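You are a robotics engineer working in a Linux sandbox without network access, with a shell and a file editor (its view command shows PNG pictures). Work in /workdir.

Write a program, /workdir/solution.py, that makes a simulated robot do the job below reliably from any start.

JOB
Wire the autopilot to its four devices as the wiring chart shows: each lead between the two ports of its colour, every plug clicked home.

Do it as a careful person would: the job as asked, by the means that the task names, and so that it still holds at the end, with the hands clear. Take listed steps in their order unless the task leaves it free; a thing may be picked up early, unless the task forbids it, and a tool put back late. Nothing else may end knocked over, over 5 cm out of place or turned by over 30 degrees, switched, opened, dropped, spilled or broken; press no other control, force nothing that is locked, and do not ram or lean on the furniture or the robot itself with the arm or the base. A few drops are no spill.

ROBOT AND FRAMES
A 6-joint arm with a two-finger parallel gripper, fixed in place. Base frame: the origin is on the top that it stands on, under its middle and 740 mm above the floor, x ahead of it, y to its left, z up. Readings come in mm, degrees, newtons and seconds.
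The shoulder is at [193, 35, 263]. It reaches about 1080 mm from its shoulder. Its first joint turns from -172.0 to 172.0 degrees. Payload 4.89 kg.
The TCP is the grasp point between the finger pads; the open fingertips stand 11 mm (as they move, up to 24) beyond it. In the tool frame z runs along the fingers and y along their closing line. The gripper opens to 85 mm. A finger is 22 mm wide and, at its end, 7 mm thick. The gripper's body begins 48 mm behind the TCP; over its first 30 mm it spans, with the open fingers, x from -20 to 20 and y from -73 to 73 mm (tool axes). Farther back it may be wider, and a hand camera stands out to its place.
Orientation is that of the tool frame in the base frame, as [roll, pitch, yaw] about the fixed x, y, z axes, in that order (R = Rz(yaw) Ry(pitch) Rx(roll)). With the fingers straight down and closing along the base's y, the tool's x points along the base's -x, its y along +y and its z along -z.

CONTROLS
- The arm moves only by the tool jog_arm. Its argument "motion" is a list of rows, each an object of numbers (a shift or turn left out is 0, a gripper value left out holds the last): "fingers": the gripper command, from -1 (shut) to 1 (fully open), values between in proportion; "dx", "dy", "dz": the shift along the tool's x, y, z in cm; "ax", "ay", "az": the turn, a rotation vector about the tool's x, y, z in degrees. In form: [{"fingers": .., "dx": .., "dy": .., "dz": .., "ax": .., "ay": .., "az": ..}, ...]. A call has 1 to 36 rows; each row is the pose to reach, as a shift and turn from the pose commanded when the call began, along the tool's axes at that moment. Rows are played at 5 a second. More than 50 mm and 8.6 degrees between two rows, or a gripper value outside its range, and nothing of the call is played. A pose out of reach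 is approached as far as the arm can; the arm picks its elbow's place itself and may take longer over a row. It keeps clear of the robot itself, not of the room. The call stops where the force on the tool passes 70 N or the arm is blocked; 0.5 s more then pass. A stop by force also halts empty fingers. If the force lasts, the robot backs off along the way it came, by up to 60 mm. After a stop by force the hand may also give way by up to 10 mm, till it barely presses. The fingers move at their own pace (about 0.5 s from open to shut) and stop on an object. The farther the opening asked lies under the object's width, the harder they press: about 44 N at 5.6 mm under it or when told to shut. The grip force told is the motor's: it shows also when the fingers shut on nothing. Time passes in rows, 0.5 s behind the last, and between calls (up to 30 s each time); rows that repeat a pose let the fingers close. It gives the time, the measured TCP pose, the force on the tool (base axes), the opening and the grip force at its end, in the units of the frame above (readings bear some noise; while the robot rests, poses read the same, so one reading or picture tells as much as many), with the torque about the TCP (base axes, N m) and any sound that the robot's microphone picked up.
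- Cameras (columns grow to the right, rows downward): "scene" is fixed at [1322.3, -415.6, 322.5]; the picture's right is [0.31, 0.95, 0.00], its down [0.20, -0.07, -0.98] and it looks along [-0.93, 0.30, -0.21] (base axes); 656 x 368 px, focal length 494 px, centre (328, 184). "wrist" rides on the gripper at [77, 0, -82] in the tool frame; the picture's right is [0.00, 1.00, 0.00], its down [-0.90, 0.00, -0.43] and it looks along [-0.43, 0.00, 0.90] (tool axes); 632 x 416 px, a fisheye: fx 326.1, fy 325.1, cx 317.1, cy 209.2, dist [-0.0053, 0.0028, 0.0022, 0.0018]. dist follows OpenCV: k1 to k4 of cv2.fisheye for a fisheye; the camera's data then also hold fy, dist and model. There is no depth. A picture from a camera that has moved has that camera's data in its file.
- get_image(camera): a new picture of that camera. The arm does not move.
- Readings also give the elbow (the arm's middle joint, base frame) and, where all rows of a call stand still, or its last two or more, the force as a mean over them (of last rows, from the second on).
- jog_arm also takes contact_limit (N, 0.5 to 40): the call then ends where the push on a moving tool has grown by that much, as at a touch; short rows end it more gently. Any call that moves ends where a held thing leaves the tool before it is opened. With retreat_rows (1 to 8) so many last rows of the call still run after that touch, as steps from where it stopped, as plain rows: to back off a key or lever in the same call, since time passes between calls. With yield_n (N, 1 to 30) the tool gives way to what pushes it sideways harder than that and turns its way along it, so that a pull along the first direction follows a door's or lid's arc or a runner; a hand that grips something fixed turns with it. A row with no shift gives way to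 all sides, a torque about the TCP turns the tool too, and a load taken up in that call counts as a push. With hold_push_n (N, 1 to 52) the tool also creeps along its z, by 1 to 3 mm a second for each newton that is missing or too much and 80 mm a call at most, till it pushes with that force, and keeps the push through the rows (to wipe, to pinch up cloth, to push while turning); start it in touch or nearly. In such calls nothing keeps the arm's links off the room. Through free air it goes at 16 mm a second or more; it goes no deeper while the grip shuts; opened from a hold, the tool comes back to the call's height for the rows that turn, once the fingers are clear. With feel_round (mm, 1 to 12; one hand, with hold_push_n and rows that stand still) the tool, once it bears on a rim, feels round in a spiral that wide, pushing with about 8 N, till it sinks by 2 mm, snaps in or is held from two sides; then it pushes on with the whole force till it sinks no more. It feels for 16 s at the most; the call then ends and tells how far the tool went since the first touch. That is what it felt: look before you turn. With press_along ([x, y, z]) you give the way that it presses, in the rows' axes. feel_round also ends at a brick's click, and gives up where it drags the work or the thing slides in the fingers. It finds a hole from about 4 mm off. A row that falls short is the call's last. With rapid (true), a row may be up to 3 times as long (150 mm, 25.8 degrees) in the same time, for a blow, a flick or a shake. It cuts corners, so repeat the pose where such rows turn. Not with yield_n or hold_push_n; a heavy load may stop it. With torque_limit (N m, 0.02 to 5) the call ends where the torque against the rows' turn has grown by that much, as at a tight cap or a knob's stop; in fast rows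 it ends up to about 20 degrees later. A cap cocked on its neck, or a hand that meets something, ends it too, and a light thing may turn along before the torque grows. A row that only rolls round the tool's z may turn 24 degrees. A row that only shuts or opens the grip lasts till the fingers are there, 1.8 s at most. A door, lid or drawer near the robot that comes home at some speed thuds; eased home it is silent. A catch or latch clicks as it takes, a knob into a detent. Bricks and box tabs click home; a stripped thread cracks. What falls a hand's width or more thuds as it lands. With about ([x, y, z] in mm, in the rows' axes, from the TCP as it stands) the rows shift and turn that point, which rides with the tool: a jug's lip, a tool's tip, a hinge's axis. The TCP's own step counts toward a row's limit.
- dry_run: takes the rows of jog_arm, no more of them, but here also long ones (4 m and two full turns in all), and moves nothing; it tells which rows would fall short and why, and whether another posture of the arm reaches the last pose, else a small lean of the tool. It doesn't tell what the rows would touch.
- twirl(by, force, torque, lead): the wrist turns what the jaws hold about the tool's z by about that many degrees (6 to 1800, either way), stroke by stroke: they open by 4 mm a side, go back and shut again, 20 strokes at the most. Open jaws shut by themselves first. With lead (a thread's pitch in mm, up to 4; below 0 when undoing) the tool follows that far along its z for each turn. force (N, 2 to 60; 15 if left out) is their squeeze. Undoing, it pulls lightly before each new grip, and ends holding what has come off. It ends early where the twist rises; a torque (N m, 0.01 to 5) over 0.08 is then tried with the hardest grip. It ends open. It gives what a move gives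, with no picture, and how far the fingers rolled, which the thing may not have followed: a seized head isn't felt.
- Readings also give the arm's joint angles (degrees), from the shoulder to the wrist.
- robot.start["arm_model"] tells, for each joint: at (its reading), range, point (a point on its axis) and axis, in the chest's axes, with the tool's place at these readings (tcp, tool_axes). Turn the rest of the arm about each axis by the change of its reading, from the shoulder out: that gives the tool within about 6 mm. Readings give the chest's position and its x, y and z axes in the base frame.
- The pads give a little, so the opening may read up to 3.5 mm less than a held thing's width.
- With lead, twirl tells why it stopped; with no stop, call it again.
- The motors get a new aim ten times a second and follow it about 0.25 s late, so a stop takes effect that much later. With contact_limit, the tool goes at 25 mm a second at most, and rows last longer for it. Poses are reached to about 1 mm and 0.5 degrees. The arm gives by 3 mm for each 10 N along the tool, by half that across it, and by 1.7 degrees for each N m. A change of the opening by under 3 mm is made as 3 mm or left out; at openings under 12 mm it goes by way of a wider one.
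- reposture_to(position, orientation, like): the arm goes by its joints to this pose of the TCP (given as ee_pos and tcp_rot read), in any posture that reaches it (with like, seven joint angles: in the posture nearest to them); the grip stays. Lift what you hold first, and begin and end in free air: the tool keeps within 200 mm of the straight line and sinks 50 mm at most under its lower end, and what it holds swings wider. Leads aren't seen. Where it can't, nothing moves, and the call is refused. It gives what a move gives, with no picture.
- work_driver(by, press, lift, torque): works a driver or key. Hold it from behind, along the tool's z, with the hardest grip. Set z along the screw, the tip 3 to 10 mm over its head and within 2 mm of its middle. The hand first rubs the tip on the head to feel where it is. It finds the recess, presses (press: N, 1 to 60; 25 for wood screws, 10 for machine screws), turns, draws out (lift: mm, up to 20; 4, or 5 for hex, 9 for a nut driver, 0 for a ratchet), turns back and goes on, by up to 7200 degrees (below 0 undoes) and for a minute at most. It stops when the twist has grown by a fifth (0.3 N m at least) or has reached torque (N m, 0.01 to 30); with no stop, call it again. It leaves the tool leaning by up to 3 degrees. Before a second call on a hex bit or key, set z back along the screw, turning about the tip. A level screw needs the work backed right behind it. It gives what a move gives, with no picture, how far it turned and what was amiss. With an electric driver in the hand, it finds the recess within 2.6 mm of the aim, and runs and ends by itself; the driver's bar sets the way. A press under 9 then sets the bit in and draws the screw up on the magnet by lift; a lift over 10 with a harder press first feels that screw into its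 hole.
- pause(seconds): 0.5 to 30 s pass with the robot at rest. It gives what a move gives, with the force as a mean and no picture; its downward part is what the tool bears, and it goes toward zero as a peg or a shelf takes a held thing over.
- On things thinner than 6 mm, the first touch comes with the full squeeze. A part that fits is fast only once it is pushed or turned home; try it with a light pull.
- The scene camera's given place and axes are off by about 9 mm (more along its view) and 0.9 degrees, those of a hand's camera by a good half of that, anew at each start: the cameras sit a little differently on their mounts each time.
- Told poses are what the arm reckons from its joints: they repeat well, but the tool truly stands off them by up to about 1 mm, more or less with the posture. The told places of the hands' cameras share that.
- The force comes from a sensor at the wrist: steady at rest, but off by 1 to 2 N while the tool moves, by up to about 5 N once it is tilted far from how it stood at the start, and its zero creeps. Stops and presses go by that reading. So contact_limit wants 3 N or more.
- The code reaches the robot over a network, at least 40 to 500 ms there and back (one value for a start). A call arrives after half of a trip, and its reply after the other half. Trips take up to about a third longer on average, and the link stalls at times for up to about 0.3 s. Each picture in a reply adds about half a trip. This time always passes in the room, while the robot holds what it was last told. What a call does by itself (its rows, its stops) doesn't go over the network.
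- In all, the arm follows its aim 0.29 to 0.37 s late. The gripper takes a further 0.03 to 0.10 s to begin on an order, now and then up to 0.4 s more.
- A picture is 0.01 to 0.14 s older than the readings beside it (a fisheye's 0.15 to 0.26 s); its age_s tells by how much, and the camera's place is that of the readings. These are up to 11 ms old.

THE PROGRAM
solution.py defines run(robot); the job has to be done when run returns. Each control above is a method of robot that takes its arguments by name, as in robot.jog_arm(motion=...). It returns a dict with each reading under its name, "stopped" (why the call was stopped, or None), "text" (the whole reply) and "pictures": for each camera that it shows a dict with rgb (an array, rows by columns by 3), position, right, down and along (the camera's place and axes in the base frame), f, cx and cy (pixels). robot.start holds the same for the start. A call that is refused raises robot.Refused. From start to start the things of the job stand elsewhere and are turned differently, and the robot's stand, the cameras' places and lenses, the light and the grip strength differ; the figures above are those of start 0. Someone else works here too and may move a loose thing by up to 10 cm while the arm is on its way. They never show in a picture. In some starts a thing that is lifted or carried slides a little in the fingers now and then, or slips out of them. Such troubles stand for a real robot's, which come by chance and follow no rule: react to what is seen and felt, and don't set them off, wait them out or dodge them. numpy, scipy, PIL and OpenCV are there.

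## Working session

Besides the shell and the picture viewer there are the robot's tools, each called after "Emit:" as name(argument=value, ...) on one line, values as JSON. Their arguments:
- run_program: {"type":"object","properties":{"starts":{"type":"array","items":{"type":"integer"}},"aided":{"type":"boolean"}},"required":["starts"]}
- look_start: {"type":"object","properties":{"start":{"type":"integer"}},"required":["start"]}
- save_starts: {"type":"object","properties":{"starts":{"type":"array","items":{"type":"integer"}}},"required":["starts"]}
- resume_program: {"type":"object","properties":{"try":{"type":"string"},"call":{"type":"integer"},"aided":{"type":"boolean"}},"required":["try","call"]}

Start 0 reads:
clock: 0.0
ee_pos: [321.1, -463.2, 322.4]
tcp_rot: [180.0, 0.0, -180.0]
wrist_force: [0.0, 0.0, 0.0]
moment: [0.0, 0.0, 0.0]
grip_width: 85.2
gripper_force: 0.0
joint angles: [-75.2, 5.7, 0.0, 102.4, 108.0, 90.0, -75.2]
elbow: [78.0, -39.1, 686.0]
chest position: [0.1, 0.1, 263.1]
chest axes: [[1.0, 0.0, 0.0], [0.0, 1.0, 0.0], [0.0, 0.0, 1.0]]
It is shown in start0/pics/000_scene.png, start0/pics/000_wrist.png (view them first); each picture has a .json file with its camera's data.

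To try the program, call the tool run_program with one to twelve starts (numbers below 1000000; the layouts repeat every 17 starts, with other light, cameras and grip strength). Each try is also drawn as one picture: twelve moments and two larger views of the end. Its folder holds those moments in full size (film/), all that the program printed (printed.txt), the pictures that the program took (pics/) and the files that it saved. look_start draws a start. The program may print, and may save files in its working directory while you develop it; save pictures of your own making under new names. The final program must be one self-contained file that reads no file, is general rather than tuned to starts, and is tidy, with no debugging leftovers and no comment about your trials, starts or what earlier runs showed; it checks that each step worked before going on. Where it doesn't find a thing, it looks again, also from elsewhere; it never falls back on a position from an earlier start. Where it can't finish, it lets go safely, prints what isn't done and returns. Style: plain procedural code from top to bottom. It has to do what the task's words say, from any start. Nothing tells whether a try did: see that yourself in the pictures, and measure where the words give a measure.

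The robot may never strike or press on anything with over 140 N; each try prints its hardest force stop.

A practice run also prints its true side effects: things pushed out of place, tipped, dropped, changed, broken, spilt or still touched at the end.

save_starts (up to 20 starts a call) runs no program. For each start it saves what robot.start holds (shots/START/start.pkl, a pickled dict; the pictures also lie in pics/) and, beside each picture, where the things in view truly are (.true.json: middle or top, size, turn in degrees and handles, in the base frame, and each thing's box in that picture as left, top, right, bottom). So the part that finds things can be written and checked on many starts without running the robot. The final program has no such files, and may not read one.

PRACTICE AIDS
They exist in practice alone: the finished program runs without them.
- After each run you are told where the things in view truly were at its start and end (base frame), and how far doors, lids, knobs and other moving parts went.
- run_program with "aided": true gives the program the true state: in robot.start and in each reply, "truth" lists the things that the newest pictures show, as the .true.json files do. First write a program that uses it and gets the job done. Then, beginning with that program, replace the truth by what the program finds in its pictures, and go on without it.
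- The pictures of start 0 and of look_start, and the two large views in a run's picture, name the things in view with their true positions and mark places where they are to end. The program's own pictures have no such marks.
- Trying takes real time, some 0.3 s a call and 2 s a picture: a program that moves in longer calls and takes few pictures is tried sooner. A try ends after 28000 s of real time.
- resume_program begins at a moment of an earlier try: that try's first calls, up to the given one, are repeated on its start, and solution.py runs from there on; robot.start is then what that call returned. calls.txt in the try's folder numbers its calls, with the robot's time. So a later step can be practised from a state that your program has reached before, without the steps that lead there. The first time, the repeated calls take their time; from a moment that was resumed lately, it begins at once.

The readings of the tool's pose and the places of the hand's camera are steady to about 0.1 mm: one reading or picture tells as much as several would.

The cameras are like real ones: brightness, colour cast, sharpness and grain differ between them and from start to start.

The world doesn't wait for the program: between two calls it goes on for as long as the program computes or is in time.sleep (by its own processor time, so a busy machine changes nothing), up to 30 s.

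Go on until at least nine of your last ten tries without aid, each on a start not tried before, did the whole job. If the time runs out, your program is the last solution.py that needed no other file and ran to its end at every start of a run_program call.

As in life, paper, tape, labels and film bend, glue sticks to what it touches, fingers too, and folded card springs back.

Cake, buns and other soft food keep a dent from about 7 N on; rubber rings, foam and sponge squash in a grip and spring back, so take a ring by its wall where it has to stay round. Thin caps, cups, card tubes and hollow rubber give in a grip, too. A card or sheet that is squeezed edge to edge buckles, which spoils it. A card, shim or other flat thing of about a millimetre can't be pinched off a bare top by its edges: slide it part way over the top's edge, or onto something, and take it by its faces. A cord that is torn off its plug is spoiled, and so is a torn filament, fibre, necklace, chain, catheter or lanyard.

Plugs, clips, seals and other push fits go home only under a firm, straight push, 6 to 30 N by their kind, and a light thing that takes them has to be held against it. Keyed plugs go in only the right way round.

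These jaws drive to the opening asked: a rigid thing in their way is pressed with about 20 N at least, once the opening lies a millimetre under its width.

```bash
cd /workdir; ls -laR . | head -50; cat start0/pics/*.json; nproc; free -g; python3 -V; pip list 2>/dev/null
```

```text
.:
total 16
drwxr-xr-x  4 agent agent 4096 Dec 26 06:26 .
drwxr-xr-x 22 root  root  4096 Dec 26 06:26 ..
drwxr-xr-x  2 agent agent 4096 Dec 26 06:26 pics
drwxr-xr-x  3 agent agent 4096 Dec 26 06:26 start0

./pics:
total 8
drwxr-xr-x 2 agent agent 4096 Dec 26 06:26 .
drwxr-xr-x 4 agent agent 4096 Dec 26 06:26 ..

./start0:
total 12
drwxr-xr-x 3 agent agent 4096 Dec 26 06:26 .
drwxr-xr-x 4 agent agent 4096 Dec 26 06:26 ..
drwxr-xr-x 2 agent agent 4096 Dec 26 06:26 pics

./start0/pics:
total 732
drwxr-xr-x 2 agent agent   4096 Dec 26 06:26 .
drwxr-xr-x 3 agent agent   4096 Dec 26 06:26 ..
-rw-r--r-- 1 agent agent    196 Jan  1  1970 000_scene.json
-rw-r--r-- 1 agent agent 347628 Jan  1  1970 000_scene.png
-rw-r--r-- 1 agent agent    267 Jan  1  1970 000_wrist.json
-rw-r--r-- 1 agent agent 383027 Jan  1  1970 000_wrist.png
{"position": [1322.3, -415.6, 322.5], "right": [0.3104, 0.9506, 0.0], "down": [0.2012, -0.0657, -0.9773], "along": [-0.9291, 0.3034, -0.2117], "f": 493.9, "cx": 328.0, "cy": 184.0, "age_s": 0.035}{"position": [245.0, -463.1, 404.8], "right": [0.0009, 1.0, 0.0008], "down": [0.903, -0.0012, 0.4298], "along": [0.4298, 0.0004, -0.903], "f": 326.1, "cx": 317.1, "cy": 209.2, "fy": 325.1, "dist": [-0.0053, 0.0028, 0.0022, 0.0018], "model": "fisheye", "age_s": 0.173}2
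               total        used        free      shared  buff/cache   available
Mem:               3           0           3           0           0           3
Swap:              0           0           0
Python 3.13.15
```

View /workdir/start0/pics/000_scene.png

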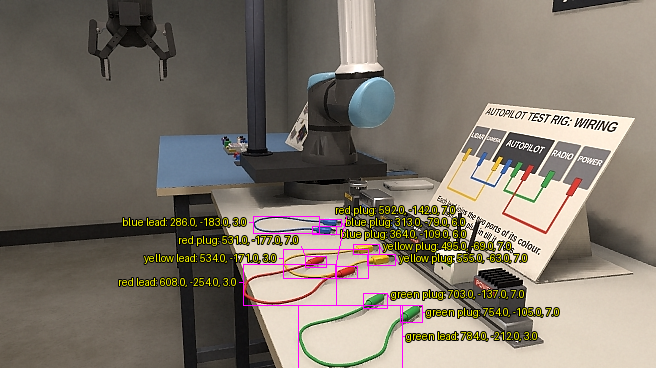

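View /workdir/start0/pics/000_wrist.png

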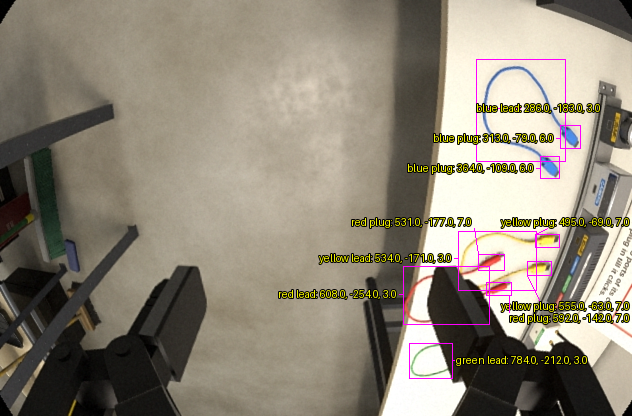

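Emit:
save_starts(starts=[0,1,2,3,4,5,6,7,8,9,10,11,12,13,14,15,16])

```text
shots/0: start.pkl, pics/000_scene.true.json, pics/000_wrist.true.json
shots/1: start.pkl, pics/000_scene.true.json, pics/000_wrist.true.json
shots/2: start.pkl, pics/000_scene.true.json, pics/000_wrist.true.json
shots/3: start.pkl, pics/000_scene.true.json, pics/000_wrist.true.json
shots/4: start.pkl, pics/000_scene.true.json, pics/000_wrist.true.json
shots/5: start.pkl, pics/000_scene.true.json, pics/000_wrist.true.json
shots/6: start.pkl, pics/000_scene.true.json, pics/000_wrist.true.json
shots/7: start.pkl, pics/000_scene.true.json, pics/000_wrist.true.json
shots/8: start.pkl, pics/000_scene.true.json, pics/000_wrist.true.json
shots/9: start.pkl, pics/000_scene.true.json, pics/000_wrist.true.json
shots/10: start.pkl, pics/000_scene.true.json, pics/000_wrist.true.json
shots/11: start.pkl, pics/000_scene.true.json, pics/000_wrist.true.json
shots/12: start.pkl, pics/000_scene.true.json, pics/000_wrist.true.json
shots/13: start.pkl, pics/000_scene.true.json, pics/000_wrist.true.json
shots/14: start.pkl, pics/000_scene.true.json, pics/000_wrist.true.json
shots/15: start.pkl, pics/000_scene.true.json, pics/000_wrist.true.json
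shots/16: start.pkl, pics/000_scene.true.json, pics/000_wrist.true.json
```

Emit:
look_start(start=1)

```text
clock: 0.0
ee_pos: [451.2, 198.5, 324.5]
tcp_rot: [-180.0, 0.0, -180.0]
wrist_force: [0.0, 0.0, 0.0]
moment: [0.0, 0.0, 0.0]
grip_width: 85.2
gripper_force: 0.1
joint angles: [9.1, -7.6, 0.0, 115.1, 107.5, 90.0, 9.1]
elbow: [3.0, -2.0, 684.2]
chest position: [-0.0, 0.0, 262.9]
chest axes: [[1.0, 0.0, 0.0], [0.0, 1.0, 0.0], [0.0, 0.0, 1.0]]
pictures: runs/002_start1/pics/000_scene.png, runs/002_start1/pics/000_wrist.png
```

```bash
cd /workdir; ls shots/0 shots/0/pics; cat shots/0/pics/*.true.json; python3 -c "
import pickle
d=pickle.load(open('shots/0/start.pkl','rb'))
for k,v in d.items():
    if k!='pictures': print(k,v)
for k,v in d['pictures'].items():
    print(k,{a:b for a,b in v.items() if a!='rgb'})
import cv2,scipy,numpy;print(cv2.__version__,scipy.__version__,numpy.__version__)
"
```

```text
shots/0:
pics
start.pkl

shots/0/pics:
000_scene.json
000_scene.png
000_scene.true.json
000_wrist.json
000_wrist.png
000_wrist.true.json
{"time_s": 0.0, "things": [{"name": "yellow lead", "centre": [534.0, -171.0, 3.0], "corners": [[502.0, -224.0, 2.0], [578.0, -214.0, 2.0], [557.0, -88.0, 7.0], [497.0, -93.0, 7.0]], "top_z": 7.0, "box": [283, 249, 368, 278]}, {"name": "yellow plug", "centre": [495.0, -69.0, 7.0], "size": [16.0, 13.0, 53.0], "yaw": 5.0, "tilt": 90, "foot_top_z": [0.0, 13.0], "box": [353, 244, 379, 254]}, {"name": "yellow plug", "centre": [555.0, -63.0, 7.0], "size": [16.0, 13.0, 53.0], "yaw": 4.0, "tilt": 90, "foot_top_z": [0.0, 13.0], "box": [367, 254, 395, 265]}, {"name": "blue lead", "centre": [286.0, -183.0, 3.0], "corners": [[301.0, -241.0, 2.0], [353.0, -129.0, 6.0], [301.0, -98.0, 6.0], [230.0, -207.0, 2.0]], "top_z": 6.0, "box": [253, 216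, 319, 233]}, {"name": "blue plug", "centre": [313.0, -79.0, 6.0], "size": [16.0, 12.0, 49.0], "yaw": -31.0, "tilt": 90, "foot_top_z": [0.0, 12.0], "box": [319, 219, 341, 226]}, {"name": "blue plug", "centre": [364.0, -109.0, 6.0], "size": [16.0, 12.0, 49.0], "yaw": -31.0, "tilt": 90, "foot_top_z": [0.0, 12.0], "box": [312, 226, 336, 234]}, {"name": "green lead", "centre": [784.0, -212.0, 3.0], "corners": [[751.0, -262.0, 2.0], [836.0, -250.0, 2.0], [767.0, -127.0, 7.0], [716.0, -158.0, 7.0]], "top_z": 7.0, "box": [298, 305, 402, 368]}, {"name": "green plug", "centre": [703.0, -137.0, 7.0], "size": [13.0, 13.0, 54.0], "yaw": 31.0, "tilt": 90, "foot_top_z": [0.0, 13.0], "box": [363, 293, 387, 308]}, {"name": "green plug", "centre": [754.0, -105.0, 7.0], "size": [13.0, 13.0, 54.0], "yaw": 31.0, "tilt": 90, "foot_top_z": [0.0, 13.0], "box": [400, 305, 422, 322]}, {"name": "red lead", "centre": [608.0, -254.0, 3.0], "corners": [[586.0, -308.0, 2.0], [663.0, -280.0, 2.0], [601.0, -163.0, 7.0], [542.0, -197.0, 7.0]], "top_z": 7.0, "box": [243, 264, 336, 305]}, {"name": "red plug", "centre": [531.0, -177.0, 7.0], "size": [13.0, 13.0, 50.0], "yaw": 28.0, "tilt": 89, "foot_top_z": [0.0, 13.0], "box": [305, 256, 326, 267]}, {"name": "red plug", "centre": [592.0, -142.0, 7.0], "size": [13.0, 13.0, 50.0], "yaw": 23.0, "tilt": 90, "foot_top_z": [0.0, 13.0], "box": [335, 266, 357, 278]}]}{"time_s": 0.0, "things": [{"name": "yellow lead", "centre": [534.0, -171.0, 3.0], "corners": [[502.0, -224.0, 2.0], [578.0, -214.0, 2.0], [557.0, -88.0, 7.0], [497.0, -93.0, 7.0]], "top_z": 7.0, "box": [458, 231, 536, 290]}, {"name": "yellow plug", "centre": [495.0, -69.0, 7.0], "size": [16.0, 13.0, 53.0], "yaw": 5.0, "tilt": 90, "foot_top_z": [0.0, 13.0], "box": [535, 234, 559, 247]}, {"name": "yellow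 plug", "centre": [555.0, -63.0, 7.0], "size": [16.0, 13.0, 53.0], "yaw": 4.0, "tilt": 90, "foot_top_z": [0.0, 13.0], "box": [527, 261, 551, 275]}, {"name": "blue lead", "centre": [286.0, -183.0, 3.0], "corners": [[301.0, -241.0, 2.0], [353.0, -129.0, 6.0], [301.0, -98.0, 6.0], [230.0, -207.0, 2.0]], "top_z": 6.0, "box": [476, 59, 565, 161]}, {"name": "blue plug", "centre": [313.0, -79.0, 6.0], "size": [16.0, 12.0, 49.0], "yaw": -31.0, "tilt": 90, "foot_top_z": [0.0, 12.0], "box": [560, 125, 580, 148]}, {"name": "blue plug", "centre": [364.0, -109.0, 6.0], "size": [16.0, 12.0, 49.0], "yaw": -31.0, "tilt": 90, "foot_top_z": [0.0, 12.0], "box": [540, 156, 559, 178]}, {"name": "green lead", "centre": [784.0, -212.0, 3.0], "corners": [[751.0, -262.0, 2.0], [836.0, -250.0, 2.0], [767.0, -127.0, 7.0], [716.0, -158.0, 7.0]], "top_z": 7.0, "box": [409, 343, 452, 378]}, {"name": "green plug", "centre": [703.0, -137.0, 7.0], "size": [13.0, 13.0, 54.0], "yaw": 31.0, "tilt": 90, "foot_top_z": [0.0, 13.0]}, {"name": "green plug", "centre": [754.0, -105.0, 7.0], "size": [13.0, 13.0, 54.0], "yaw": 31.0, "tilt": 90, "foot_top_z": [0.0, 13.0]}, {"name": "red lead", "centre": [608.0, -254.0, 3.0], "corners": [[586.0, -308.0, 2.0], [663.0, -280.0, 2.0], [601.0, -163.0, 7.0], [542.0, -197.0, 7.0]], "top_z": 7.0, "box": [403, 266, 489, 324]}, {"name": "red plug", "centre": [531.0, -177.0, 7.0], "size": [13.0, 13.0, 50.0], "yaw": 28.0, "tilt": 89, "foot_top_z": [0.0, 13.0], "box": [478, 254, 504, 270]}, {"name": "red plug", "centre": [592.0, -142.0, 7.0], "size": [13.0, 13.0, 50.0], "yaw": 23.0, "tilt": 90, "foot_top_z": [0.0, 13.0], "box": [486, 282, 511, 295]}]}stopped None
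text clock: 0.0
ee_pos: [321.1, -463.2, 322.4]
tcp_rot: [180.0, 0.0, -180.0]
wrist_force: [0.0, 0.0, 0.0]
moment: [0.0, 0.0, 0.0]
grip_width: 85.2
gripper_force: 0.0
joint angles: [-75.2, 5.7, 0.0, 102.4, 108.0, 90.0, -75.2]
elbow: [78.0, -39.1, 686.0]
chest position: [0.1, 0.1, 263.1]
chest axes: [[1.0, 0.0, 0.0], [0.0, 1.0, 0.0], [0.0, 0.0, 1.0]]
clock 0.0
ee_pos [321.1, -463.2, 322.4]
tcp_rot [180.0, 0.0, -180.0]
wrist_force [0.0, 0.0, 0.0]
moment [0.0, 0.0, 0.0]
grip_width 85.2
gripper_force 0.0
joint angles [-75.2, 5.7, 0.0, 102.4, 108.0, 90.0, -75.2]
elbow [78.0, -39.1, 686.0]
chest position [0.1, 0.1, 263.1]
chest axes [[1.0, 0.0, 0.0], [0.0, 1.0, 0.0], [0.0, 0.0, 1.0]]
arm_model {'at': [-75.18, 5.67, 0.0, 102.38, 108.03, 90.01, -75.16], 'range': [[-170.0, 170.0], [-95.0, 112.0], [0.0, 0.0], [2.0, 164.0], [-66.0, 273.0], [-170.0, 170.0], [-175.0, 175.0]], 'point': [[60.0, 0.0, 0.0], [193.4, 35.3, 0.0], [193.4, 35.3, 0.0], [77.5, -38.8, 423.0], [172.8, -399.1, 301.5], [295.6, -366.6, 301.5], [321.2, -463.3, 201.5]], 'axis': [[0.0, 0.0, 1.0], [0.9667, 0.2558, 0.0], [0.0, 0.0, 0.0], [0.9667, 0.2558, 0.0], [-0.9667, -0.2558, 0.0], [-0.2558, 0.9667, 0.0004], [-0.0002, 0.0003, -1.0]], 'slides': [False, False, False, False, False, False, False], 'tcp': [321.1, -463.2, 59.4], 'tool_axes': [[-1.0, 0.0004, 0.0002], [0.0004, 1.0, 0.0003], [-0.0002, 0.0003, -1.0]]}
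scene {'position': array([1322.3, -415.6,  322.5]), 'right': array([0.3104, 0.9506, 0.    ]), 'down': array([ 0.2012, -0.0657, -0.9773]), 'along': array([-0.9291,  0.3034, -0.2117]), 'f': 493.9, 'cx': 328.0, 'cy': 184.0, 'age_s': 0.035}
wrist {'position': array([ 245. , -463.1,  404.8]), 'right': array([9.e-04, 1.e+00, 8.e-04]), 'down': array([ 0.903 , -0.0012,  0.4298]), 'along': array([ 4.298e-01,  4.000e-04, -9.030e-01]), 'f': 326.1, 'cx': 317.1, 'cy': 209.2, 'fy': 325.1, 'dist': array([-0.0053,  0.0028,  0.0022,  0.0018]), 'model': 'fisheye', 'age_s': 0.173}
4.12.0 1.16.1 2.3.5
```

```bash
cd /workdir; mkdir -p tmp; cat > mont.py <<'E'
import sys,cv2,numpy as np
def mont(ims,cols,out,scale=1):
    ims=[cv2.imread(i) if isinstance(i,str) else i for i in ims]
    h=max(i.shape[0] for i in ims);w=max(i.shape[1] for i in ims)
    rows=(len(ims)+cols-1)//cols
    M=np.zeros((rows*h,cols*w,3),np.uint8)
    for k,i in enumerate(ims):
        M[k//cols*h:k//cols*h+i.shape[0],k%cols*w:k%cols*w+i.shape[1]]=i
    if scale!=1: M=cv2.resize(M,None,fx=scale,fy=scale,interpolation=cv2.INTER_CUBIC if scale>1 else cv2.INTER_AREA)
    cv2.imwrite(out,M)
if __name__=='__main__':
    mont(sys.argv[4:],int(sys.argv[2]),sys.argv[1],float(sys.argv[3]))
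E
python3 mont.py tmp/a.png 3 1 $(for i in 0 1 2 3 4 5 6 7 8; do echo shots/$i/pics/000_scene.png; done);python3 mont.py tmp/b.png 3 1 $(for i in 9 10 11 12 13 14 15 16; do echo shots/$i/pics/000_scene.png; done); python3 mont.py tmp/c.png 3 1 $(for i in 0 1 2 3 4 5 6 7 8; do echo shots/$i/pics/000_wrist.png; done)
```

```text
(no output)
```

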